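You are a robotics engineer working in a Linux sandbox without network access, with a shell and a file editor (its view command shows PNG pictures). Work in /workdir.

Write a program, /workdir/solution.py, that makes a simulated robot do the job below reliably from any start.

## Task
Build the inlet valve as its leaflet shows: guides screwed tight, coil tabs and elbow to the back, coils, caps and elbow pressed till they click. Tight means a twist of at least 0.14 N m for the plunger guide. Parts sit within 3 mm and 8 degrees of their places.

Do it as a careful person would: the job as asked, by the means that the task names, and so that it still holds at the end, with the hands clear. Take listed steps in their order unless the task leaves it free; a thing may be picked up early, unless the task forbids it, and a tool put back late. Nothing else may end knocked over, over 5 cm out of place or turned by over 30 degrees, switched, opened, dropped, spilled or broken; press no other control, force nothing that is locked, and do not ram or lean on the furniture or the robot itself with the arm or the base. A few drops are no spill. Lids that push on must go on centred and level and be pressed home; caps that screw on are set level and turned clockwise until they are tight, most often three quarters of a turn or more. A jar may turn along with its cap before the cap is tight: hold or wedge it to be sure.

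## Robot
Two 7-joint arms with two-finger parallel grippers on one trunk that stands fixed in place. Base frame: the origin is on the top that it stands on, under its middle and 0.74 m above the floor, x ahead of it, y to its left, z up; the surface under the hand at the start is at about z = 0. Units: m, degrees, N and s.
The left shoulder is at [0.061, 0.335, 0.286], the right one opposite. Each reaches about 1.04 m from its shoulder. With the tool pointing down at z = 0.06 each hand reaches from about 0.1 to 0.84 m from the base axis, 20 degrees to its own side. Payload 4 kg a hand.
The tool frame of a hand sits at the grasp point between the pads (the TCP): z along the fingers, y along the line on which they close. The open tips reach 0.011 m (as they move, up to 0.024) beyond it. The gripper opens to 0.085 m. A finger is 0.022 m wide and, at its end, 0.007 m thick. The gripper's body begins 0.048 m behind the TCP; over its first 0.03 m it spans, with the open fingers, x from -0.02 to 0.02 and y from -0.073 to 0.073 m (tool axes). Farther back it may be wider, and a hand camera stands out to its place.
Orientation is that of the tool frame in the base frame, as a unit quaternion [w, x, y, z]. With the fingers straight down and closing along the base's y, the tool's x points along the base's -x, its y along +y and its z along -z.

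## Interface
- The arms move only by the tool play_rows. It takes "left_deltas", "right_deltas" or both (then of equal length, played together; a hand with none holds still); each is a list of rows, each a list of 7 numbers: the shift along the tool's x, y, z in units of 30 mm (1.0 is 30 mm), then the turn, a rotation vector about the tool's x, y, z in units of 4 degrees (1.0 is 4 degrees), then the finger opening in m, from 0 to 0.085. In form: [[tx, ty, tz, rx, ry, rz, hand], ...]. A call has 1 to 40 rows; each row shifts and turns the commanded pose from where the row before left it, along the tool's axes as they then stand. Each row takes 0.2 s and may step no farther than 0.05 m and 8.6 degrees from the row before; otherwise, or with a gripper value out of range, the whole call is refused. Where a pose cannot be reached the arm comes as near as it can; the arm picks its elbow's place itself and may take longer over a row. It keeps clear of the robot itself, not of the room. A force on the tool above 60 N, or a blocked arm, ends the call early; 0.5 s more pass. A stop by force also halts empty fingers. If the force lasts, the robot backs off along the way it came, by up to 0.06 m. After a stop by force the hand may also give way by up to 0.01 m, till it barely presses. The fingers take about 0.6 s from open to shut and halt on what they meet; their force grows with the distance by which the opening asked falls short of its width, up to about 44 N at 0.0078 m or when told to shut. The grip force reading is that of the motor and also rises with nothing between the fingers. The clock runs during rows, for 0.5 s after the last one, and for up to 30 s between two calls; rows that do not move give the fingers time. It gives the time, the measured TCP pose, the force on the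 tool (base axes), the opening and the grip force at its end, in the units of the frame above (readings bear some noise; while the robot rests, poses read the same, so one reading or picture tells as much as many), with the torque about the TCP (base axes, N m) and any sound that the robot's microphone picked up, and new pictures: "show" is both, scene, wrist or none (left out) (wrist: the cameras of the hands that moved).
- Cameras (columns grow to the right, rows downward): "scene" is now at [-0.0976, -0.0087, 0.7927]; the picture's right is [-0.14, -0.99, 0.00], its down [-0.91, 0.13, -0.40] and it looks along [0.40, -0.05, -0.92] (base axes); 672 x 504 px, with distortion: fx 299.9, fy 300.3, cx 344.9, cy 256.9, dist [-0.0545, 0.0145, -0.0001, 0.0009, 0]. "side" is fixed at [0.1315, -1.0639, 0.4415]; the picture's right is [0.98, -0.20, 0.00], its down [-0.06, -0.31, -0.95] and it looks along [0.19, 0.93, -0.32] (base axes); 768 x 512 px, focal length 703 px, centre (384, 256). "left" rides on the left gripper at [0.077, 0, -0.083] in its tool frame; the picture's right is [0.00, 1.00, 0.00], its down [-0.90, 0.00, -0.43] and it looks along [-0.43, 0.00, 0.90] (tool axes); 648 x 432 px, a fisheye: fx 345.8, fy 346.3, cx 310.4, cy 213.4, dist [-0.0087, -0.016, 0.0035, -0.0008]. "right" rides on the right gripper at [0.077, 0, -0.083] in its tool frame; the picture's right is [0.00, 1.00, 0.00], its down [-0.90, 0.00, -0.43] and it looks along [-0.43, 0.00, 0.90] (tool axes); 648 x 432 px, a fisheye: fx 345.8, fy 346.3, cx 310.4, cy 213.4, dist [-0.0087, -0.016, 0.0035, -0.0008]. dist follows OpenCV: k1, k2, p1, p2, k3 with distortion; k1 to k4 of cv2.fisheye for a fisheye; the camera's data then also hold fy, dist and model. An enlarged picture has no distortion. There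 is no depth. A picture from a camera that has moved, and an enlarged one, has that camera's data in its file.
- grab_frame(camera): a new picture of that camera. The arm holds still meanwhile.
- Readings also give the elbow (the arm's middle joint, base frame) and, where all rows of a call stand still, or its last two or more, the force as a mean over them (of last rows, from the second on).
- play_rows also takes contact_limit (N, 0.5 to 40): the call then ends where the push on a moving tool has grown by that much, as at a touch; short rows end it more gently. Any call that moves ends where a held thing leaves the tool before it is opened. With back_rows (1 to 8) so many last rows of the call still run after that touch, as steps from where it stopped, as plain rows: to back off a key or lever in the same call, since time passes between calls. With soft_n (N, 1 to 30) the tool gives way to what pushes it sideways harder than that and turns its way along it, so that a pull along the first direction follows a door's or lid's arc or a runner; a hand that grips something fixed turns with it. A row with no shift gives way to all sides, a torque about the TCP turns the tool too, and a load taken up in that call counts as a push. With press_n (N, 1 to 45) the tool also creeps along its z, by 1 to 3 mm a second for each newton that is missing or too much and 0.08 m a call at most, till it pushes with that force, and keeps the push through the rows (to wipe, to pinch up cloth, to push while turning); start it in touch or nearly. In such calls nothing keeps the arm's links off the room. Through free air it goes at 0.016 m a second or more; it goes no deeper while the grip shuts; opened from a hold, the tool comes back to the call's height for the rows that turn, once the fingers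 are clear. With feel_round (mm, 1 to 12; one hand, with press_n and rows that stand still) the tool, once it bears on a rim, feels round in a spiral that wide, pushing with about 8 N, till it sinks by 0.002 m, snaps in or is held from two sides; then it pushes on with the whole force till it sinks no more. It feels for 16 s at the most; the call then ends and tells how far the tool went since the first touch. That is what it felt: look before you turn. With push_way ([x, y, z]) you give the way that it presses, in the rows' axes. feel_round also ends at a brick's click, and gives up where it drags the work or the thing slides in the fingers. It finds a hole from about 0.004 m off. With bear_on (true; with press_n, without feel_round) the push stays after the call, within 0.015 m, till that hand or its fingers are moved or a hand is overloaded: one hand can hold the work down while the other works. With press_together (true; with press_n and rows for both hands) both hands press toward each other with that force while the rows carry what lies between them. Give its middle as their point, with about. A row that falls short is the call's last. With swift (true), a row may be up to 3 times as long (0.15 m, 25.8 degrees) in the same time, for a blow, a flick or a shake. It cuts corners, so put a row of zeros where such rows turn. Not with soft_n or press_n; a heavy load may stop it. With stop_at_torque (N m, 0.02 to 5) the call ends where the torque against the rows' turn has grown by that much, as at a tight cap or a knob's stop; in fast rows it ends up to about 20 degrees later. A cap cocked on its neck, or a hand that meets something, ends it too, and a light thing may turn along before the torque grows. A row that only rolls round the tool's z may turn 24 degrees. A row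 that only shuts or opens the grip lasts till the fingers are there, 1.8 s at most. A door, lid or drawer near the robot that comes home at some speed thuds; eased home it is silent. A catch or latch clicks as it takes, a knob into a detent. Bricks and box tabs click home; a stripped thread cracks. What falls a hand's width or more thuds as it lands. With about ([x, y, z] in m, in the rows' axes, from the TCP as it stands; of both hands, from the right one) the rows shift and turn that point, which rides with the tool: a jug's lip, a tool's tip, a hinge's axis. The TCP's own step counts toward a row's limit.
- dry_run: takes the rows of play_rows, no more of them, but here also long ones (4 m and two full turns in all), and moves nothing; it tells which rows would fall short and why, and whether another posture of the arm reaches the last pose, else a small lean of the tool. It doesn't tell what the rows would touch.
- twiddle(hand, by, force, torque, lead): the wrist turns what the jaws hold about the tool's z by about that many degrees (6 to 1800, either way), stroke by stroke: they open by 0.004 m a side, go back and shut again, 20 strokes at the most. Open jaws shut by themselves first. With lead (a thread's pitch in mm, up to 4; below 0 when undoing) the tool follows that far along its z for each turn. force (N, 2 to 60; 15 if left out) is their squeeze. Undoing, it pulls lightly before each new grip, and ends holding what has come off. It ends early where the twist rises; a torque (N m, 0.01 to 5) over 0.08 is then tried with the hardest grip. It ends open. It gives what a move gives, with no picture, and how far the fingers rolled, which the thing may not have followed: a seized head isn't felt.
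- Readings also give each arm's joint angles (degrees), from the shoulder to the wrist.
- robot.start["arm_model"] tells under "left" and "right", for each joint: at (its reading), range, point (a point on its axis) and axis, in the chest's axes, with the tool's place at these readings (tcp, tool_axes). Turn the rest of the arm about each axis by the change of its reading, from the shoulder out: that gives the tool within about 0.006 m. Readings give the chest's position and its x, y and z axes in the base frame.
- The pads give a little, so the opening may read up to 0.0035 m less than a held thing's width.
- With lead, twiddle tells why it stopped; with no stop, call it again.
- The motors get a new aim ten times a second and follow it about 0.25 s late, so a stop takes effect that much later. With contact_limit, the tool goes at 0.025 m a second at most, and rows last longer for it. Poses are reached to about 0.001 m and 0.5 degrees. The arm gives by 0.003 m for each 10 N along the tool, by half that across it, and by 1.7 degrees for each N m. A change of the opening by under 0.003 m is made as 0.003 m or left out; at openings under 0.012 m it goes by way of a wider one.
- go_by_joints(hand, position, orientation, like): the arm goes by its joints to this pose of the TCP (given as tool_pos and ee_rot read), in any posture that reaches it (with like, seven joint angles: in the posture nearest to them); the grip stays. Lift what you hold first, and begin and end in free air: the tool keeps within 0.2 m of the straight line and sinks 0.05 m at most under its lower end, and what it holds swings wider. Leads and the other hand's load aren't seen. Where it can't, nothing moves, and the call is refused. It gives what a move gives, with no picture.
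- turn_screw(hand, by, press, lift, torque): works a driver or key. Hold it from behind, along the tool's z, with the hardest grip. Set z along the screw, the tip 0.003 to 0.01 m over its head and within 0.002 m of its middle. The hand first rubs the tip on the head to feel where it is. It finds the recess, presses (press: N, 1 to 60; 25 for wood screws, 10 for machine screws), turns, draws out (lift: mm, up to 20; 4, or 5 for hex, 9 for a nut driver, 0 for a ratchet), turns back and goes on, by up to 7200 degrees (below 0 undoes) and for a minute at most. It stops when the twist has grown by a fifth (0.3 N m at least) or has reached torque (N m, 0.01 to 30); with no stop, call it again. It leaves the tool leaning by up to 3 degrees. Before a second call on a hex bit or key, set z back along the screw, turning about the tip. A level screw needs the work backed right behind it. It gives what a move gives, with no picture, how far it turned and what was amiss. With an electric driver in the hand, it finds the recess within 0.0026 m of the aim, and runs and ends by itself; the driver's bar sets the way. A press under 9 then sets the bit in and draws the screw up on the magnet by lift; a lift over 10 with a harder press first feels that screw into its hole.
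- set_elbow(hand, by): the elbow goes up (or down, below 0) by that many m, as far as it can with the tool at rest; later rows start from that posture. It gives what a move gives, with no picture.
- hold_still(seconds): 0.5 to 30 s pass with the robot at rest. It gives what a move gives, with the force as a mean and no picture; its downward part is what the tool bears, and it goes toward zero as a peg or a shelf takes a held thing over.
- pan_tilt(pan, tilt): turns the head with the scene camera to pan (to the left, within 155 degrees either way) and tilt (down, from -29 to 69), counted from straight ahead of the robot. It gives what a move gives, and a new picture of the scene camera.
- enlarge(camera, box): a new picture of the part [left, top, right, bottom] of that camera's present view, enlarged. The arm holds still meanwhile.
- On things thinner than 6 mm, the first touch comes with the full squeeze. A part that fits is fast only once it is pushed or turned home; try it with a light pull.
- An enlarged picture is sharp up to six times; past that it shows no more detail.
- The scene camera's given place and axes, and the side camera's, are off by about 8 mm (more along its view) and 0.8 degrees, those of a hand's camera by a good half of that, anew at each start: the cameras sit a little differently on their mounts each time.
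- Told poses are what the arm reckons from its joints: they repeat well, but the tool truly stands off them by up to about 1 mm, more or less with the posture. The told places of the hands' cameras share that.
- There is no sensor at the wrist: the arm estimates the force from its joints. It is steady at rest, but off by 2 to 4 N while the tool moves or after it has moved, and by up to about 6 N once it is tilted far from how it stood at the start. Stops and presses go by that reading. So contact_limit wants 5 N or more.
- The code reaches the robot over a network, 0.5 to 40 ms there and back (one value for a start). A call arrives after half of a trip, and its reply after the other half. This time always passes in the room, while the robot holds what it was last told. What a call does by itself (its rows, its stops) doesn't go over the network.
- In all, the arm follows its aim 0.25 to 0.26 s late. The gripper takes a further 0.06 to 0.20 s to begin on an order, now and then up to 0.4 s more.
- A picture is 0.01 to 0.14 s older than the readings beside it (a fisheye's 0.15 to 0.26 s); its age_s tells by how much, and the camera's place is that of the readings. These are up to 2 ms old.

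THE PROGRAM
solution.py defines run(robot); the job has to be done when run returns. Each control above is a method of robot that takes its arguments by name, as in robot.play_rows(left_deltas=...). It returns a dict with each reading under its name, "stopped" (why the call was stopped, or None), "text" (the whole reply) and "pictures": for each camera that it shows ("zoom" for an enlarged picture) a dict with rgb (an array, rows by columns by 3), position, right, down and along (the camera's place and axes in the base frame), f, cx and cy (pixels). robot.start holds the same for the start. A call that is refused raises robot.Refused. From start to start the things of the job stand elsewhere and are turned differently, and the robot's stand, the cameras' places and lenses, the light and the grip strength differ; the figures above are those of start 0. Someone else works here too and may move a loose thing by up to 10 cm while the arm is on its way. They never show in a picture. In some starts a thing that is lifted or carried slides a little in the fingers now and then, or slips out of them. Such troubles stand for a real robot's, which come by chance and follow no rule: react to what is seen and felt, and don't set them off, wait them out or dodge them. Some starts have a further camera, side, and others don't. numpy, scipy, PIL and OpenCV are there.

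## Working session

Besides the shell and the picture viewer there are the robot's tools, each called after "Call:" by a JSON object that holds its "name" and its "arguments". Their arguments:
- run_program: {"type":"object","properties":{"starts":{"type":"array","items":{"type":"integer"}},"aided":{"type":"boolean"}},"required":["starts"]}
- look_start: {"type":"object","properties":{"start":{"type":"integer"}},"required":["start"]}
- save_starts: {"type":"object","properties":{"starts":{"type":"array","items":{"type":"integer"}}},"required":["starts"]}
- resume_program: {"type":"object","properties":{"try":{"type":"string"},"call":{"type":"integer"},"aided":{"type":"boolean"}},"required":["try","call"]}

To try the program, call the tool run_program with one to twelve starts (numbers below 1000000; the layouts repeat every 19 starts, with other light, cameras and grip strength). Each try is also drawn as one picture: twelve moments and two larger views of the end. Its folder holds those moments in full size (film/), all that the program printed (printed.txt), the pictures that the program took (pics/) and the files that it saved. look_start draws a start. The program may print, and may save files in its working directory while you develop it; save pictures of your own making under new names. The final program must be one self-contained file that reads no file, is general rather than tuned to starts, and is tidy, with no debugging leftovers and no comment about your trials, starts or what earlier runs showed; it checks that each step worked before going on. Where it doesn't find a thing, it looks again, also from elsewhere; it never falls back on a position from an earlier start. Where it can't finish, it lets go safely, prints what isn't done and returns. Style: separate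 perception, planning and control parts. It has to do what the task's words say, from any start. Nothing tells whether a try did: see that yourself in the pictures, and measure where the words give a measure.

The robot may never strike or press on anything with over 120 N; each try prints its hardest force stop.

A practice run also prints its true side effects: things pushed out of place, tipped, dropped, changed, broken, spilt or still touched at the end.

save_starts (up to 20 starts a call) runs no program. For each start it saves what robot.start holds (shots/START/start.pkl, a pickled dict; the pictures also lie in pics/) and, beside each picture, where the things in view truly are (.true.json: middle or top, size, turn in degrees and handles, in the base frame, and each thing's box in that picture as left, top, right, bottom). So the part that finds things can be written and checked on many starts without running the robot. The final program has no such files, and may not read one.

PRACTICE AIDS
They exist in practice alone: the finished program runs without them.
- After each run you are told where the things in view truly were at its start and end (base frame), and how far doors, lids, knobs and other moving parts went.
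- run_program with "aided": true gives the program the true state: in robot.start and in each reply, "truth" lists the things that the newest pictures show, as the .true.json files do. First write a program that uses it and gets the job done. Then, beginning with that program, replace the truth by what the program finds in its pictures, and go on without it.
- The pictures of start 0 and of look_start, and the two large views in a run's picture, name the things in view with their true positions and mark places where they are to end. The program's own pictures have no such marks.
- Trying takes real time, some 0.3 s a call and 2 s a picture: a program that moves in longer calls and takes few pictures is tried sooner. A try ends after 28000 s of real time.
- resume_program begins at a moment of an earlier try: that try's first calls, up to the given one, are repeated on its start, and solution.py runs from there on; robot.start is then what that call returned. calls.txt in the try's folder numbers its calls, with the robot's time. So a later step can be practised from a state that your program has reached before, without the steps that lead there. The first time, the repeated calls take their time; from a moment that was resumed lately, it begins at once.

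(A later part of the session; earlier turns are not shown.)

```bash
cd /workdir; cat src/e_kinematics* src/f_planning*
```

```text
# ======================================================================================
# Planning: what the arms can reach, what is in the way, and routes
# ======================================================================================

class Kinematics:
    """An arm's joints and its tool's pose. Angles count in degrees about +z and +y in turn."""

    def __init__(self, model, chest):
        move, points, axes = chest, [], []
        for at, point, axis in zip(model["at"], np.array(model["point"]), np.array(model["axis"])):
            points.append(carry(move, point))
            axes.append(move[:3, :3] @ axis)
            move = move @ shifts(point) @ turn(axis, -at) @ shifts(-point)
        tool = move @ frame(np.array(model["tool_axes"]).T, model["tcp"])
        self.signs = np.sign(np.array(axes)[:, 1:].sum(1))
        self.shoulder = np.array([*points[0][:2], points[1][2]])
        self.upper, self.fore = points[3][2] - points[1][2], points[5][2] - points[3][2]
        self.aside, self.crank = points[5][1] - points[0][1], points[2][1] - points[0][1]
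        self.hand = shifts(-points[5]) @ tool

    def pose(self, angles):
        base, lift, swivel, bend, twist, pitch, roll = np.moveaxis(angles, -1, 0)
        return (shifts(self.shoulder) @ turns("z", base) @ turns("y", lift) @ shift(y=self.crank)
                @ turns("z", swivel) @ shift(0, self.aside - self.crank, self.upper) @ turns("y", bend)
                @ shift(z=self.fore) @ turns("z", twist) @ turns("y", pitch) @ turns("z", roll) @ self.hand)

    def postures(self, poses):
        """The angles for each pose with the elbow straight up, and the wrist folded one way and the other."""
        wrists = poses @ inverse(self.hand)
        x, y, z = np.moveaxis(wrists[..., :3, 3] - self.shoulder, -1, 0)
        out = np.sqrt(np.maximum(x * x + y * y - self.aside ** 2, 1e-6))
        base = np.degrees(np.arctan2(y, x) - np.arctan2(self.aside, out))
        cosine = (out * out + z * z - self.upper ** 2 - self.fore ** 2) / (2 * self.upper * self.fore)
        bend = np.arccos(np.clip(cosine, -1, 1))
        lift = np.arctan2(out, z) - np.arctan2(self.fore * np.sin(bend), self.upper + self.fore * np.cos(bend))
        rest = turns("y", -np.degrees(lift + bend)) @ turns("z", -base) @ wrists
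        twist = np.degrees(np.arctan2(rest[..., 1, 2], rest[..., 0, 2]))
        pitch = np.degrees(np.arccos(np.clip(rest[..., 2, 2], -1, 1)))
        roll = np.degrees(np.arctan2(rest[..., 2, 1], -rest[..., 2, 0]))
        arm = [base, np.degrees(lift), 0 * base, np.degrees(bend)]
        return np.stack([np.stack(arm + [twist, pitch, roll], -1),
                         np.stack(arm + [wrapped(twist + 180), -pitch, wrapped(roll + 180)], -1)], -2)

    def awkwardness(self, angles):
        """About 0 for an easy posture, 1 and more near the joints' ends, infinite beyond them."""
        base, _, _, bend, twist, pitch, roll = np.moveaxis(np.abs(angles), -1, 0)
        elbow_out = self.upper * np.sin(np.radians(angles[..., :2])).prod(-1) * np.sign(self.shoulder[1])
        near = np.stack([ramp(base, 70, 120), ramp(bend, 132, 143), ramp(bend, 55, 15), ramp(twist, 80, 165),
                         ramp(pitch, 98, 114), ramp(roll, 130, 168), ramp(elbow_out, 0.14, 0.22)])
        return np.where(near.max(0) < 1, 2 * (near ** 2).sum(0) + 0.5 * ramp(pitch, 20, 0), np.inf)

    def burdens(self, *poses):
        """For each way of folding the wrist, how awkward it is to go through a few poses in turn."""
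        postures = self.postures(np.stack(poses))
        costs, jumps = self.awkwardness(postures), np.abs(np.diff(postures, axis=0)).max((0, -1), initial=0) > 90
        return np.maximum(costs[-1], np.minimum(costs.max(0) + 8 * jumps, 8))

    def strain(self, poses, headroom=60 * MM):
        """How awkward it is to come down to each pose."""
        return self.burdens(raised(poses, headroom), poses).min(-1)

    def postures_after(self, first, *poses):
        """The angles for a pose from which the arm can go on through the others, the handiest first."""
        postures = self.postures(poses[0])
        costs = np.minimum(self.burdens(*poses), 20) + np.abs(postures - first).sum(1) / 200
        return [postures[i] for i in np.argsort(costs) if costs[i] < costs.min() + 4]

    def way(self, first, last, cleared):
        """Postures that lead from one to another in short hops, the last among them.

        The wrist's joints turn evenly, and the tool goes round the shoulder; cleared(poses) lifts it where needed.
        """
        shares = np.linspace(0, 1, 2 + int(np.abs(last - first).max() / 40))[1:-1, None]
        ends = self.pose(np.array([first, last]))[:, :3, 3] - self.shoulder
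        polar = np.stack([np.hypot(ends[:, 0], ends[:, 1]), np.arctan2(ends[:, 1], ends[:, 0]), ends[:, 2]], 1)
        out, around, up = (polar[0] + shares * (polar[1] - polar[0])).T
        angles = first + shares * (last - first)
        for _ in range(10):
            poses = self.pose(angles)
            poses[:, :3, 3] = self.shoulder + np.stack([out * np.cos(around), out * np.sin(around), up], 1)
            angles[:, :4] += 0.5 * (self.postures(cleared(poses))[:, 0, :4] - angles[:, :4])
        return [*angles, last]


class Dice:
    """Small random costs, so that a choice that has failed is not simply made again."""

    def __init__(self):
        self.random = np.random.default_rng(0)
        self.unrest = 0.0

    def __call__(self, count):
        return self.unrest * self.random.random(count)


@functools.lru_cache(maxsize=None)
def bare_hand(opening_mm):
    return Cloud(hand_shape(opening_mm)[1])


def hand_cloud(opening, load=None):
    """Points all over the hand, and over the part that it carries (a Thing in the tool frame)."""
    if load is None:
        return bare_hand(round(opening / MM))
    return Cloud(np.vstack([hand_shape(round(opening / MM))[1], carry(load.pose, load.kind.model.skin(3 * MM)[0])]))


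def lean(poses):
    """How far the tool points away from straight down."""
    return angle_between(poses[..., :3, 2], -UP)


def camera_place(tool):
    return (tool @ CAMERA_ON_TOOL)[..., :3, 3]


def share_hidden(blinds, target, size, eye):
    around = target + size * np.vstack([np.eye(3), -np.eye(3)[:2], np.zeros(3)]) / 2
    return np.mean(np.any([np.zeros(len(around))] + [
        model.hides(carry(inverse(pose), around), carry(inverse(pose), eye)) for model, pose in blinds], axis=0))


def vantage(arm, bench, target, distance, slant, seen_from, dice, size=20 * MM):
    """A tool pose from which the hand camera sees the target beside the fingers, and its cost.

    slant is the wanted angle between the line of sight and the vertical; seen_from lists the
    places of earlier views, which the new one should differ from.
    """
    spot = carry(CAMERA_ON_TOOL, distance * turn("x", 12)[:3, 2])
    own_slant = angle_between(spot - CAMERA_ON_TOOL[:3, 3], UP)
    headings, slants = (grid.ravel() for grid in np.meshgrid(range(0, 360, 15), slant + np.arange(-24, 25, 12)))
    poses = shifts(target) @ turns("z", headings) @ turns("y", own_slant - slants) @ TOOL_DOWN @ shifts(-spot)
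    eyes = camera_place(poses)
    cost = arm.kinematics.strain(poses, 0) + np.abs(slants - slant) / 20 + 2 * ramp(poses[:, 0, 3], 0.14, 0.04)
    cost += angle_between(poses[:, :3, 0], arm.pose[:3, 0]) / 200 + dice(len(poses))
    for eye in seen_from:
        cost += 3 * ramp(angle_between(eyes - target, eye - target), 40, 0)
    cost[arm.cloud.clearance(poses, bench.obstacles(arm.side)) < 12 * MM] = np.inf
    tried, blinds = np.argsort(cost)[:16], bench.blinds(target, size)
    cost = cost[tried] + [3 * share_hidden(blinds, target, size, eye) for eye in eyes[tried]]
    return poses[tried[cost.argmin()]], cost.min()


def keeps_clear(cloud, poses, obstacles, room=12 * MM):
    """Whether the hand keeps this room to each obstacle, or about as much as it has at the ends of the poses."""
    return all(gaps.min() >= min(room, gaps[0] - 1.5 * MM, gaps[-1] - 1.5 * MM)
               for gaps in (cloud.clearance(poses, [obstacle]) for obstacle in obstacles))


def routes(arm, bench, goals, floor, roundabout):
    """Free ways, as lists of postures, to a pose that is clear of a floor and leads on down through the goals."""
    kinematics, cloud, first = arm.kinematics, arm.cloud, arm.angles

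    def cleared(poses):
        return shifts(np.maximum(floor - cloud.lowest(poses), 0)[..., None] * UP) @ poses

    def stops(last):
        yield [last]
        if not roundabout:
            return
        middle = (first + last) / 2
        for x, y in ((0.32, 0.05), (0.3, -0.1), (0.38, 0.2), (0.42, -0.15)):
            upright = kinematics.postures(cleared(shift(x, y * OUTWARD[arm.side]) @ TOOL_DOWN))[0]
            yield [np.array([*upright[:6], middle[6]]), last]
        yield [np.array([middle[0] / 2, -20, 0, 120, *middle[4:]]), last]

    for chain in itertools.chain(*zip(*map(stops, kinematics.postures_after(first, cleared(goals[0]), *goals)))):
        way = [first]
        for stop in chain:
            way += kinematics.way(way[-1], stop, cleared)
        angles = np.vstack([np.linspace(a, b, 2 + int(np.abs(b - a).max() / 2)) for a, b in zip(way, way[1:])])
        poses = kinematics.pose(angles)
        if (angles[:, 3].max() < max(140, first[3], way[-1][3]) + 1
                and cloud.clearance(poses, [thing.body for thing in bench.things]).min() > 12 * MM
                and keeps_clear(cloud, poses, bench.fixtures)
                and keeps_clear(cloud, poses, [(ROBOT[arm.side], np.eye(4))], -3 * MM)):
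            yield way[1:]


def stepped(poses, stride, swing):
    """The poses after the first, with enough more between them to keep each step small."""
    result = []
    for a, b in zip(poses, poses[1:]):
        distance, angle = apart(a, b)
        count = max(1, int(np.ceil(max(distance / stride, angle / swing))))
        result += [between(a, b, (i + 1) / count) for i in range(count)]
    return result
```

```bash
cd /workdir; cat src/f_plans*
```

```text
# The hand camera's line of sight to the pads.
SIGHT = Cloud(np.linspace(CAMERA_ON_TOOL[:3, 3], (0.02, 0, 0), 24))


@dataclasses.dataclass(eq=False)
class Plan:
    """How an arm takes a thing and where it puts it."""

    arm: "Arm"
    thing: Thing
    grip: np.ndarray            # the tool's pose in the thing's frame
    width: float
    opening: float
    goal: np.ndarray            # the thing's pose when it is let go
    release: float
    final: bool                 # whether the goal is in the valve
    cost: float


def tightness(gap):
    """What it costs to pass something by so little."""
    return np.where(gap > 0.8 * MM, 2 * ramp(gap, 3 * MM, 0.5 * MM) ** 2, np.inf)


def room_for(poses, width, obstacles, own):
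    """The best opening for a hand that comes down to each pose and shuts on a width, and what that costs."""
    def gaps(opening, chosen, heights, obstacles):
        stack = np.vstack([raised(poses[chosen], z * MM) for z in heights])
        return hand_cloud(opening).clearance(stack, obstacles, 4 * MM).reshape(len(heights), -1).min(0)

    shut = tightness(gaps(width, slice(None), [0], obstacles))
    openings, costs = np.zeros(len(poses)), np.full(len(poses), np.inf)
    for spare, penalty in ((16 * MM, 0.0), (10 * MM, 0.4), (6.5 * MM, 1.0)):
        chosen = np.flatnonzero(costs > shut + penalty)
        if len(chosen):
            cost = np.maximum(shut[chosen], tightness(gaps(width + spare, chosen, range(0, 40, 7), obstacles + own)))
            openings[chosen[cost + penalty < costs[chosen]]] = width + spare
            costs[chosen] = np.minimum(costs[chosen], cost + penalty)
    return openings, costs + 0.7 * (SIGHT.clearance(poses, obstacles, 4 * MM) < 3 * MM)


def clears_itself(kind, grips, width):
    """Whether the pads can shut without the hand meeting any other part of the thing."""
    hand, own = hand_cloud(width + 2 * MM), [(kind.model, np.eye(4))]
    return np.minimum(hand.clearance(grips, own, MM), hand.clearance(grips @ shift(z=MM), own, MM)) > 0.3 * MM


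@functools.lru_cache(maxsize=None)
def pinch_frame(hold, sign, approach):
    """The tool's axes at the middle of a hold, turned about the closing line by the approach."""
    closing = sign * np.array(hold.closing or (0, 1, 0), float)
    down = -UP if abs(closing[2]) < 0.5 else np.array([1.0, 0, 0])
    return frame(np.array([np.cross(closing, down), closing, down]).T, hold.contacts.mean(0)) @ turn("y", approach)


@functools.lru_cache(maxsize=400)
def pinches(kind, hold, sign, approach):
    """Tool poses in the part's frame that put the pads on a hold from one direction, and their costs."""
    tip = tip_reach(hold.width)
    grips = pinch_frame(hold, sign, approach) @ shifts(
        [(x * MM, 0, depth * MM - tip) for x in range(-16, 17, 2) for depth in range(-12, 16)])
    contacts = carry(inverse(grips), hold.contacts)
    covered = (np.abs(contacts[..., 0]) < PAD_HALF_WIDTH - MM) & (np.abs(contacts[..., 2] - tip + 18 * MM) < 17.5 * MM)
    count = covered.sum(-1)
    off_centre = np.abs((contacts[..., 0] * covered).sum(-1)) / np.maximum(count, 1) / PAD_HALF_WIDTH
    costs = 4 * ramp(count, min(12, len(hold.contacts)), 2) ** 2 + ramp(count, 22, 6) + off_centre
    usable = count >= 3
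    usable[usable] = clears_itself(kind, grips[usable], hold.width)
    return grips[usable], costs[usable]


@dataclasses.dataclass(eq=False)
class Destination:
    """Poses, alike but for place and heading, at which a thing may be let go; and what each costs."""

    goals: np.ndarray
    costs: np.ndarray
    most_lean: float
    final: bool


def grasps(bench, kind, pose, destination):
    """Grips, widths and costs, one for each direction from which a thing can be taken and also put down."""
    goal, valve, found = destination.goals[0], bench.valve, []
    for rank, hold in enumerate(kind.holds):
        if hold.closing is not None:
            sides = [(0, 1), (0, -1)]
        elif abs(pose[2, 2]) > 0.99:
            sides = [(spin, 1) for spin in range(0, 360, 15)]
        else:
            sides = [(uphill(pose) + flip + roll, 1) for flip in (0, 180) for roll in (-28, -14, 0, 14, 28)]
        hand = hand_cloud(hold.width + 6 * MM)
        tips = np.array([(x, y, tip_reach(hold.width)) for x in np.linspace(-1, 1, 5) * PAD_HALF_WIDTH
                         for y in (hold.width / 2 + MM, hold.width / 2 + 6 * MM)])
        edges = np.vstack([tips[[1, -1]] - back * MM * UP for back in (0, 8, 16, 24)])
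        for (spin, sign), approach in itertools.product(sides, range(-180, 180, 10 if len(sides) > 12 else 5)):
            axes = turns("z", spin) @ pinch_frame(hold, sign, approach)
            here, there = pose @ axes, goal @ axes
            slope = max(abs(here[2, 1]), abs(there[2, 1]))
            if slope > 0.5 or here[2, 2] > -0.24 or there[2, 2] > -np.cos(np.radians(destination.most_lean + 3)):
                continue
            grips, costs = pinches(kind, hold, sign, approach)
            grips = turns("z", spin) @ grips
            for owner, tool, level in ((pose, here, kind.model.lowest(pose)), (goal, there, BOARD_TOP)):
                costs = costs + tightness(hand.lowest(tool) + (owner @ grips)[:, 2, 3] - tool[2, 3] - level)
            grips, costs = grips[np.argsort(costs)[:120]], np.sort(costs)[:120]
            if destination.final and len(costs):
                costs += tightness(valve.kind.model.distance(carry(inverse(valve.pose) @ goal @ grips, tips)).min(1))
            if abs(pose[2, 2]) < 0.99 and len(costs):
                falling = inverse(pose) @ np.stack([raised(pose @ grips, z * MM) for z in range(0, 37, 6)])
                costs += 3 * ramp(kind.model.distance(carry(falling, edges)).min((0, 2)), 4 * MM, 0) ** 2
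            if len(costs) and np.isfinite(costs.min()):
                grip = grips[costs.argmin()]
                leaning = sum(0.3 * (angle > 4) + (angle / 70) ** 3 for angle in (lean(here), lean(there)))
                end_on = ramp(angle_between(camera_place(grip) - kind.model.bounds[0], UP), 28, 10)
                if kind.round or clears_itself(kind, grip[None], hold.width)[0]:
                    found.append((grip, hold.width, costs.min() + leaning + 3 * slope + rank + end_on))
    return [np.array(column) for column in zip(*found)] or [np.zeros((0, 4, 4)), np.zeros(0), np.zeros(0)]


def outlook(arms, bench, kind, poses, destination):
    """Roughly what it will cost to bring a thing from each of these poses on to a destination."""
    grips, widths, costs = grasps(bench, kind, poses[0], destination)
    grips, widths, costs = (column[np.argsort(costs)[:24]] for column in (grips, widths, costs))
    best = np.full(len(poses), np.inf)
    for arm in arms if len(costs) else ():
        onward = (arm.kinematics.strain(destination.goals[::5] @ grips[:, None]) + destination.costs[::5]).min(1)
        total = costs + onward + arm.kinematics.strain(poses[:, None] @ grips)
        hand, obstacles = hand_cloud(widths[0] + 16 * MM), bench.obstacles(arm.side)
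        for choice in np.argsort(total, axis=1).T[:3]:
            cost = total[np.arange(len(poses)), choice]
            better = np.flatnonzero(cost < best)
            free = hand.clearance(raised(poses[better] @ grips[choice[better]], 6 * MM), obstacles, 6 * MM) > 5 * MM
            best[better[free]] = cost[better[free]]
    return best


def plan_move(arm, bench, thing, choices, destination, dice, ceiling):
    """The best way for one arm to bring a thing to a destination for less than the ceiling, or None."""
    grips, widths, costs = choices
    picks, places = thing.pose @ grips, destination.goals @ grips[:, None]
    swing = np.abs(wrapped(heading(places @ turn("z", 90)) - heading(picks @ turn("z", 90))[:, None]))
    total = ((costs + dice(len(costs)) + arm.kinematics.strain(picks))[:, None] + arm.kinematics.strain(places)
             + destination.costs + dice(len(destination.costs)) + swing / 400 + 0.5 * arm.parked)
    obstacles, own = bench.obstacles(arm.side), [(thing.kind.model, thing.pose)]
    openings, releases = np.full(len(picks), -1.0), np.full(total.shape, -1.0)
    for _ in range(40):
        rows, columns = np.unravel_index(np.argsort(total, axis=None)[:32], total.shape)
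        if releases[rows[0], columns[0]] >= 0 or total[rows[0], columns[0]] >= ceiling:
            break
        for width in set(widths[rows]):
            fresh = np.unique(rows[(openings[rows] < 0) & (widths[rows] == width)])
            if len(fresh):
                openings[fresh], extra = room_for(picks[fresh], width, obstacles, own)
                total[fresh] += extra[:, None]
            fresh = (releases[rows, columns] < 0) & (widths[rows] == width) & (total[rows, columns] < ceiling)
            if fresh.any():
                pairs = rows[fresh], columns[fresh]
                releases[pairs], extra = room_for(places[pairs], width, obstacles, [])
                total[pairs] += extra
    total[releases < 0] = np.inf
    row, column = np.unravel_index(total.argmin(), total.shape)
    if total[row, column] >= ceiling:
        return None
    return Plan(arm, thing, grips[row], widths[row], openings[row], destination.goals[column],
                releases[row, column], destination.final, total[row, column])


def free_spots(bench, thing):
    """Roomy spots on the board, spread out, best near the thing's way to the valve; and their costs."""
    spots = carry(bench.board, np.array([(x, y, BOARD_TOP) for x in np.arange(-0.12, 0.11, 0.02)
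                                         for y in np.arange(-0.3, 0.31, 0.02)]))
    room = np.min([other.kind.model.distance(carry(inverse(other.pose), spots + 10 * MM * UP))
                   for other in bench.things], axis=0)
    costs = np.where(room > thing.radius + 5 * MM, 2 * ramp(room, 75 * MM, 25 * MM), np.inf)
    costs += np.linalg.norm(spots - thing.middle, axis=1) + np.linalg.norm(spots - bench.valve.middle, axis=1)
    chosen = []
    for index in np.argsort(costs):
        if all(np.linalg.norm(spots[index] - spots[i]) > 70 * MM for i in chosen):
            chosen.append(index)
    return spots[chosen[:10]], costs[chosen[:10]] - costs.min()


def resting_poses(thing, spots, tilt, spin):
    """Poses at each of the spots and at all headings in which a thing just touches the board."""
    pose = turn("y", tilt) @ turn("z", spin) @ shifts(-thing.kind.model.bounds[0])
    if thing.kind.round:
        pose = pose @ turn("z", 180 - uphill(thing.pose))
    poses = turns("z", range(0, 360, 20)) @ raised(pose, -thing.kind.model.lowest(pose))
    return (shifts(spots)[:, None] @ poses).reshape(-1, 4, 4)


def plan_next(arms, bench, thing, step, dice, reluctance):
    """The best next move for a thing: into the valve, or onto the board in a handier pose; or None.

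    dice(count) gives small random costs, and reluctance is what a further move is taken to cost.
    """
    kind, bench, best = thing.kind, bench.without(thing), None
    readings = [thing, dataclasses.replace(thing, pose=thing.pose @ kind.flip)] if kind.reversible else [thing]
    goals = bench.valve.pose @ step.home @ turns("z", range(0, 360, 15) if kind.round else [0])
    destinations = [Destination(goals, np.zeros(len(goals)), step.lean, True)]
    for rest in (None, *kind.rests[:2]):
        if best and best.cost < reluctance * len(destinations) + 1.5:
            break
        if rest:
            spots, costs = free_spots(bench, thing)
            settled = resting_poses(thing, spots, *rest)
            onward = np.min([outlook(arms, bench, kind, settled, later) for later in destinations], axis=0)
            costs = np.repeat(costs, len(settled) // len(spots)) + reluctance + onward
            if rest[0] == 0:
                costs += kind.unsteady
                rest = min(kind.righting, thing.tilt), 0
            destinations.append(Destination(resting_poses(thing, spots, *rest), costs, 73, False))
        for reading in readings:
            choices = grasps(bench, kind, reading.pose, destinations[-1])
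            for arm in sorted(arms, key=lambda arm: arm.parked) if len(choices[0]) else ():
                ceiling = best.cost if best else np.inf
                best = plan_move(arm, bench, reading, choices, destinations[-1], dice, ceiling) or best
    return best


def upright_pose(valve, step, height, opening, headings):
    """Tool poses that hold the finger tips on a step's axis at a height over its home."""
    return valve.pose @ step.home @ shift(z=height + tip_reach(opening)) @ turns("z", headings) @ TOOL_DOWN


def plan_upright(arms, bench, step, height, opening, dice, headings, swing):
    """The arm and the heading with most room for working on a fitted part from above.

    The bench must not hold that part. The hand has to be free to turn clockwise by the swing.
    """
    swept = np.array(headings)[:, None] - np.linspace(0, swing, 1 + int(np.ceil(abs(swing) / 15)))
    poses, options = upright_pose(bench.valve, step, height, opening, swept), []
    for arm in arms:
        obstacles = bench.obstacles(arm.side)
        gaps = hand_cloud(opening).clearance(poses.reshape(-1, 4, 4), obstacles, 8 * MM).reshape(swept.shape)
        costs = (tightness(gaps / 2) + arm.kinematics.strain(poses)).max(1)
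        costs += (0.7 * (SIGHT.clearance(poses[:, 0], obstacles, 4 * MM) < 3 * MM) + dice(len(costs))
                  + 1.5 * arm.parked + np.abs(arm.kinematics.postures(poses)[..., 0, 6]).mean(1) / 200)
        options.append((costs.min(), arm, headings[costs.argmin()]))
    cost, arm, chosen = min(options, key=lambda option: option[0])
    if not np.isfinite(cost):
        raise Setback(f"no room for the hand over the {step}")
    return arm, chosen
```

```bash
cd /workdir; cat src/g_control* src/i_handling*
```

```text
# ======================================================================================
# Control: moving an arm, gripping and taking pictures
# ======================================================================================

class Arm:
    """One arm with its hand and camera. Both arms share the dict of the latest readings."""

    def __init__(self, robot, side, readings):
        self.robot, self.side, self.readings = robot, side, readings
        chest = frame(np.array(readings["chest axes"]).T, readings["chest position"])
        self.kinematics = Kinematics(robot.start["arm_model"][side], chest)
        self.lens = robot.start["pictures"][side]
        self.mounting = np.eye(4)
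        self.opening = FULL_OPENING
        self.parked = False
        self.grey = None        # the board's tone in the latest picture that showed it
        self.sounds = []
        self.held_width = 0.0
        self.load = None        # the Thing in the fingers, with its pose in the tool frame

    def call(self, control, **arguments):
        try:
            reply = getattr(self.robot, control)(**arguments)
        except self.robot.Refused as refusal:
            raise Setback(f"{control} was refused: {refusal}") from None
        self.readings.update(reply)
        if reply.get("heard"):
            self.sounds.append(str(reply["heard"]))
        return reply

    def reading(self, name):
        return np.array(self.readings[f"{self.side}_{name}"])

    @property
    def pose(self):
        return frame(Rotation.from_quat(np.roll(self.reading("ee_rot"), -1)).as_matrix(), self.reading("tool_pos"))

    @property
    def angles(self):
        return self.reading("joint angles") * self.kinematics.signs

    @property
    def gap(self):
        return self.opening if self.load is None else self.held_width

    @property
    def cloud(self):
        return hand_cloud(self.gap, self.load)

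    def rows(self, moves):
        """The argument that has this hand make steps of three shifts and a rotation vector each."""
        scale = np.repeat([30 * MM, np.radians(4)], 3)
        return {f"{self.side}_deltas": [[*map(float, move / scale), float(self.opening)] for move in moves]}

    def moves(self, poses, stride=45 * MM, swing=8):
        way = [self.pose] + stepped([self.pose, *poses], stride, swing)
        return [move_between(a, b) for a, b in zip(way, way[1:])]

    def play(self, moves, **options):
        """Plays steps until they end or a call stops."""
        for first in range(0, len(moves), 40):
            reply = self.call("play_rows", **self.rows(moves[first:first + 40]), **options)
            if reply["stopped"]:
                break
        return reply

    def follow(self, poses, stride=45 * MM, swing=8):
        return self.play(self.moves(poses, stride, swing) + [np.zeros(6)])

    def stay(self, rows, **options):
        return self.play(np.zeros((rows, 6)), **options)

    def is_at(self, pose, distance=3 * MM, angle=2.0):
        return np.all(np.less(apart(self.pose, pose), (distance, angle)))

    def travel(self, bench, goal, *onward):
        """Goes to a pose in free air, in a posture from which the hand can go on to further ones."""
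        self.parked = False
        straight = np.array([self.pose, *stepped([self.pose, goal], 5 * MM, 3)])
        if not (self.is_at(goal, 30 * MM, 20) and keeps_clear(self.cloud, straight, bench.obstacles(self.side))):
            self.cross(bench, [goal, *onward])
        stopped = not self.is_at(goal) and self.follow([goal])["stopped"]
        if stopped or not self.is_at(goal, 5 * MM, 3):
            raise Setback(f"the {self.side} arm does not reach its goal")

    def cross(self, bench, goals):
        """Goes up, no higher than it has to, and by the joints to a pose over the first goal."""
        refusals = 0
        for floor, roundabout in ((0.075, False), (0.1, False), (0.135, True), (0.135, True), (0.18, True)):
            self.rise_over(floor)
            route = next(itertools.islice(routes(self, bench, goals, floor, roundabout), refusals, None), None)
            if route and all(map(self.hop, route)):
                return
            refusals += route is not None
            if roundabout:
                self.draw_back(bench)
        raise Setback(f"the {self.side} arm finds no way to its goal")

    def draw_back(self, bench):
        """Goes a little way toward the middle of the board, where there is more room to turn."""
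        goal = shifts(70 * MM * unit((bench.board[:3, 3] - self.pose[:3, 3]) * (1, 1, 0))) @ self.pose
        if keeps_clear(self.cloud, np.array([self.pose, *stepped([self.pose, goal], 10 * MM, 3)]),
                       bench.obstacles(self.side), 0.0):
            self.follow([goal], 25 * MM)

    def hop(self, angles):
        """Goes to a posture by the joints, unless the robot refuses to."""
        pose = self.kinematics.pose(angles)
        try:
            reply = self.call("go_by_joints", hand=self.side, position=pose[:3, 3].tolist(),
                              orientation=np.roll(Rotation.from_matrix(pose[:3, :3]).as_quat(), 1).tolist(),
                              like=(angles * self.kinematics.signs).tolist())
        except Setback:
            return False
        if reply["stopped"]:
            raise Setback(f"the {self.side} arm was stopped on its way: {reply['stopped']}")
        return True

    def resting_angles(self):
        return np.array([25 * OUTWARD[self.side], 0, 0, 75, 0, 100, np.clip(self.angles[6], -100, 100)])

    def park(self, bench):
        if not self.parked:
            self.travel(bench, self.kinematics.pose(self.resting_angles()))
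            self.parked = True

    def settle(self, goal):
        """Makes a short move, and then good what it fell short by."""
        for _ in range(3):
            if self.is_at(goal, 0.3 * MM, 0.4):
                break
            stopped = self.follow([goal])["stopped"]
            if stopped:
                raise Setback(f"the {self.side} hand was stopped: {stopped}")
        if not self.is_at(goal, 1.5 * MM, 1.5):
            raise Setback(f"the {self.side} hand fell short of its goal")

    def lower(self, goal, slowly=6 * MM):
        """Goes to a pose, the last of the way slowly, unless it touches something; tells how far above it is."""
        near = raised(goal, np.clip(self.pose[2, 3] - goal[2, 3], 0, slowly))
        self.play(self.moves([near, *stepped([near, goal], 1.5 * MM, 2)], 5 * MM, 2), contact_limit=7)
        return self.pose[2, 3] - goal[2, 3]

    def rise(self, height):
        return self.follow([raised(self.pose, height)], 15 * MM)

    def rise_over(self, floor):
        """Lifts the hand until all of it, and its load, is over a height."""
        height = floor - self.cloud.lowest(self.pose)
        stopped = height > 3 * MM and self.follow([raised(self.pose, height)], 30 * MM)["stopped"]
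        if stopped:
            raise Setback(f"the {self.side} hand was stopped on its way up: {stopped}")

    def press(self, force, rows=8, **options):
        """Pushes straight down."""
        return self.stay(rows, press_n=force, push_way=(-self.pose[2, :3]).tolist(), **options)

    def grip(self, opening):
        self.opening = float(np.clip(opening, 0, FULL_OPENING))
        self.stay(2)
        return float(self.reading("width"))

    def let_go(self, opening):
        self.load = None
        self.grip(opening)

    def picture(self, bench, target, radius):
        """An enlarged view of a ball round the target."""
        sight = carry(inverse(self.pose @ CAMERA_ON_TOOL @ self.mounting), target)
        focal, size = self.lens["f"], np.array(self.lens["rgb"].shape[1::-1])
        middle = (self.lens["cx"], self.lens["cy"]) + focal * unit(sight[:2]) * np.radians(angle_between(sight, UP))
        half = int(np.clip(focal * np.arctan(radius / np.linalg.norm(sight)), 54, size.min() / 2 - 1))
        middle = np.clip(np.rint(middle), half, size - half).astype(int)
        reply = self.call("enlarge", camera=self.side, box=[*map(int, middle - half), *map(int, middle + half)])
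        view = View(reply["pictures"]["zoom"], self.pose, self.mounting)
        view.blinds = [(hand_shape(round(self.gap / MM))[0], self.pose)]
        view.distance, tone = np.linalg.norm(sight), board_grey(view, bench)
        view.grey = self.grey = tone if tone is not None else self.grey if self.grey is not None else np.full(3, 4.5)
        return view


class Fitter:
    """Takes parts, puts them down, sets them in and fastens them. Each method checks its own work."""

    def __init__(self, scout):
        self.scout = scout
        self.last_place = None  # where a part was last handled

    @property
    def bench(self):
        return self.scout.bench

    def take(self, plan, original):
        arm, thing = self.scout.use(plan.arm), plan.thing
        self.last_place = thing.middle
        tool = thing.pose @ plan.grip
        top = carry(thing.pose, np.vstack(thing.kind.model.lattices))[:, 2].max()
        height = max(top + 8 * MM - hand_cloud(plan.opening).lowest(tool), 25 * MM)
        arm.grip(plan.opening)
        arm.travel(self.bench, raised(tool, height), tool)
        view = arm.picture(self.bench, thing.middle, thing.radius + 20 * MM)
        view = view.behind(*self.bench.blinds(thing.middle, thing.radius))
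        seen = fit_thing(thing, [view], (3, 2, 1), SLIDING)
        if seen.support < max(0.22, 0.5 * thing.support) or np.linalg.norm(seen.middle - thing.middle) > 4 * MM:
            raise Setback(f"the {thing.kind.name} is not where it was")
        tool = seen.pose @ plan.grip
        arm.settle(raised(tool, height))
        if arm.lower(tool) > 2.5 * MM:
            raise Setback(f"the hand met something on its way down to the {thing.kind.name}")
        short = move_between(arm.pose, tool)[:3] * (1, 0, 1)
        width = arm.grip(plan.width - (5.5 * MM if thing.kind.delicate else 9 * MM))
        self.bench.loose.remove(original)
        if not -4.5 * MM < width - plan.width < 1.5 * MM:
            arm.let_go(plan.opening)
            raise Setback(f"the fingers did not shut well on the {thing.kind.name}")
        arm.load, arm.held_width = Thing(thing.kind, shifts(short) @ inverse(plan.grip)), plan.width
        if arm.rise(height)["stopped"]:
            raise Setback(f"the {thing.kind.name} did not come up")

    def track_load(self, arm, view):
        load = follow_load(arm.load, view)
        if load is None:
            raise Setback(f"the {arm.load.kind.name} cannot be made out in the fingers")
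        arm.load = load

    def hover(self, plan, goal_for, height, sight):
        """Brings the load over its goal, as pictures show both; returns the tool pose for the goal.

        goal_for() is the load's goal by the latest knowledge, and sight(view) adds to that.
        """
        arm = plan.arm
        tool = goal_for() @ inverse(arm.load.pose)
        for _ in range(4):
            arm.travel(self.bench, raised(tool, height), tool)
            middle = carry(arm.pose, arm.load.middle)
            view = arm.picture(self.bench, middle - height / 2 * UP, 45 * MM + height / 3)
            self.track_load(arm, view)
            sight(view.behind((arm.load.kind.model, arm.pose @ arm.load.pose)))
            tool = goal_for() @ inverse(arm.load.pose)
            if hand_cloud(plan.width).clearance(tool[None], self.bench.obstacles(arm.side))[0] < -1.5 * MM:
                raise Setback(f"the {arm.load.kind.name} has slid too far in the fingers")
            if arm.is_at(raised(tool, height), 3 * MM, 3):
                arm.settle(raised(tool, height))
                return tool
        raise Setback(f"the {arm.load.kind.name} does not keep still in the fingers")

    def put_down(self, plan):
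        arm, kind = plan.arm, plan.thing.kind
        resting = Thing(kind, plan.goal)

        def check_spot(view):
            for thing in glimpse(view, self.bench):
                if thing.sure and np.linalg.norm(thing.middle - resting.middle) < thing.radius + resting.radius + 0.01:
                    self.scout.note([thing])
                    raise Setback(f"something lies where the {kind.name} was to go")

        tool = self.hover(plan, lambda: plan.goal, 25 * MM, check_spot)
        self.last_place = resting.middle
        if arm.lower(raised(tool, -0.5 * MM)) > 4 * MM:
            raise Setback(f"the {kind.name} met something on its way down")
        arm.let_go(plan.release)
        arm.rise(2 * resting.radius)
        self.bench.loose.append(resting)

    def set_in(self, plan, step):
        arm, spun = plan.arm, inverse(self.bench.valve.pose) @ plan.goal
        self.last_place = plan.goal[:3, 3]
        self.scout.forget_sounds()
        for _ in range(3):
            tool = self.hover(plan, lambda: self.bench.valve.pose @ spun, step.clear + 8 * MM,
                              self.scout.track_valve)
            arm.lower(raised(tool, -1 * MM), step.entry + 4 * MM)
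            if arm.pose[2, 3] - tool[2, 3] > step.proud:
                arm.press(9, 4, feel_round=3)
            if self.scout.heard_click() or self.sits_in(arm, step):
                arm.let_go(plan.release)
                arm.rise(step.kind.height + 5 * MM)
                return
            arm.rise(tool[2, 3] + step.clear + 8 * MM - arm.pose[2, 3])
        raise Setback(f"the {step} does not go in")

    def sits_in(self, arm, step):
        """Whether the part, still in the fingers, is in its place as far as it goes with a light push."""
        view = arm.picture(self.bench, carry(arm.pose, arm.load.middle), 50 * MM)
        self.scout.track_valve(view.behind((step.kind.model, arm.pose @ arm.load.pose)))
        self.track_load(arm, view.behind(self.bench.valve.body))
        return Misfit.glimpsed(step, self.bench.valve, arm.pose @ arm.load.pose, view.eye).engaged(step)

    def reach_over(self, step, height, opening, swing=0, headings=range(0, 360, 5)):
        """Brings upright fingers over a fitted part; returns the arm and its pose with the tips at that height."""
        valve = dataclasses.replace(self.bench.valve, kind=valve_with(self.scout.others(step)))
        arm, chosen = plan_upright(self.scout.arms, dataclasses.replace(self.bench, valve=valve), step, height, opening,
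                                   self.scout.dice, headings, swing)
        above = step.kind.height + step.proud + 13 * MM - height
        self.scout.use(arm).grip(opening)
        arm.travel(self.bench, raised(upright_pose(valve, step, height, opening, chosen), above))
        self.scout.track_valve(arm.picture(self.bench, carry(valve.pose, step.home[:3, 3]), 60 * MM))
        tool = upright_pose(self.bench.valve, step, height, opening, chosen)
        arm.settle(raised(tool, above))
        return arm, tool

    def straddle(self, step, *where, **how):
        """Brings upright fingers down on both sides of a fitted part."""
        arm, tool = self.reach_over(step, *where, **how)
        if arm.lower(tool) > 3 * MM:
            raise Setback(f"the fingers met the {step} on their way down")
        return arm, tool

    def turn_true(self, step, misfit):
        """Takes the part by its sides where it sits, and turns it to face the back."""
        width = step.kind.side_width
        arm, tool = self.straddle(step, step.kind.height + misfit.height - 15 * MM, width + 12 * MM,
                                  swing=misfit.turned, headings=(misfit.turned, misfit.turned + 180))
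        arm.grip(width - 5 * MM)
        arm.play(arm.moves([arm.pose @ turn("z", misfit.turned)], swing=3) + [np.zeros(6)])
        arm.grip(width + 12 * MM)
        arm.rise(35 * MM)

    def press(self, step, forces):
        """Presses on the part's top with the finger tips, ever harder, until it clicks."""
        arm, tool = self.reach_over(step, step.kind.height, step.kind.press_opening)
        highest = step.proud + (4 * MM if step.fastening else 8 * MM)
        if arm.lower(raised(tool, -1 * MM), highest) > highest:
            raise Setback(f"the fingers met the {step} too high up")
        for force in forces:
            arm.press(min(force, 45))
            if force > 45:
                arm.follow([raised(arm.pose, (45 - force) * ARM_GIVE)], MM)
            if self.scout.heard_click():
                break
        arm.rise(30 * MM)

    def screw_home(self, step):
        """Spins the guide down by its stem."""
        stem = step.kind.holds[0].width
        arm, tool = self.straddle(step, 34 * MM, stem + 9 * MM, swing=200)
        arm.grip(stem - 3 * MM)
        arm.play(np.tile([0, 0, 0, 0, 0, np.radians(7.5)], (12, 1)), press_n=6, stop_at_torque=0.3)
        for _ in range(5):
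            reply = arm.call("twiddle", hand=arm.side, by=1260, force=20, torque=0.15, lead=THREAD_PITCH / MM)
            arm.opening = float(arm.reading("width"))
            if reply["stopped"] and abs(reply["fingers rolled"]) < 200 or arm.pose[2, 3] < tool[2, 3] - 8 * MM:
                break
        arm.grip(stem + 12 * MM)
        arm.rise(40 * MM)

    def tighten(self, step):
        """Turns the guide by its nut until the twist, read as the fingers let go, is well over what is asked."""
        nut = step.kind.holds[1].width
        arm, tool = self.straddle(step, 7.5 * MM, nut + 8 * MM, swing=20)
        proofs = 0
        for start, stroke in ((0, 20), (4, 12), (10, 8), (2, 16), (7, 12), (12, 6)) * 2:
            arm.settle(tool @ turn("z", start))
            arm.grip(nut - 5.5 * MM)
            arm.play(np.tile([0, 0, 0, 0, 0, np.radians(2)], (stroke // 2, 1)))
            held = arm.reading("wrist_torque")[2]
            arm.grip(nut + 8 * MM)
            proofs += held - arm.reading("wrist_torque")[2] > 1.7 * TIGHT
            if proofs == 3:
                break
        arm.rise(60 * MM)
        if proofs < 3:
            raise Setback(f"the {step} is not tight")

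    def clear_hands(self):
        """After a setback: lifts the hands, and lays what they hold on the board."""
        for arm in self.scout.arms:
            if not arm.load and arm.opening > 5 * MM and arm.reading("grasp_force") > 1.5:
                arm.grip(arm.opening + 14 * MM)     # something is wedged between the fingers
            if not arm.parked:
                arm.rise(np.clip(0.12 - arm.cloud.lowest(arm.pose), 0, 70 * MM))
            if arm.load:
                self.last_place = carry(arm.pose, arm.load.middle)
                if arm.reading("grasp_force") > 8:
                    self.lay_aside(arm)
                arm.let_go(arm.held_width + 16 * MM)
                arm.rise(np.clip(0.1 - arm.cloud.lowest(arm.pose), 0, 70 * MM))

    def lay_aside(self, arm):
        spots, costs = free_spots(self.bench, Thing(arm.load.kind, arm.pose @ arm.load.pose))
        poses = (shifts(spots + 0.09 * UP)[:, None] @ turns("z", range(0, 360, 30)) @ TOOL_DOWN).reshape(-1, 4, 4)
        costs = np.repeat(costs, 12) + arm.kinematics.strain(poses) + self.scout.dice(len(poses))
        costs[arm.cloud.clearance(raised(poses, -40 * MM), self.bench.obstacles(arm.side)[1:]) < 5 * MM] += 10
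        arm.travel(self.bench, poses[costs.argmin()])
        arm.lower(raised(arm.pose, BOARD_TOP + 2 * MM - hand_cloud(arm.gap).lowest(arm.pose)), 45 * MM)
        self.last_place = arm.pose[:3, 3]
```

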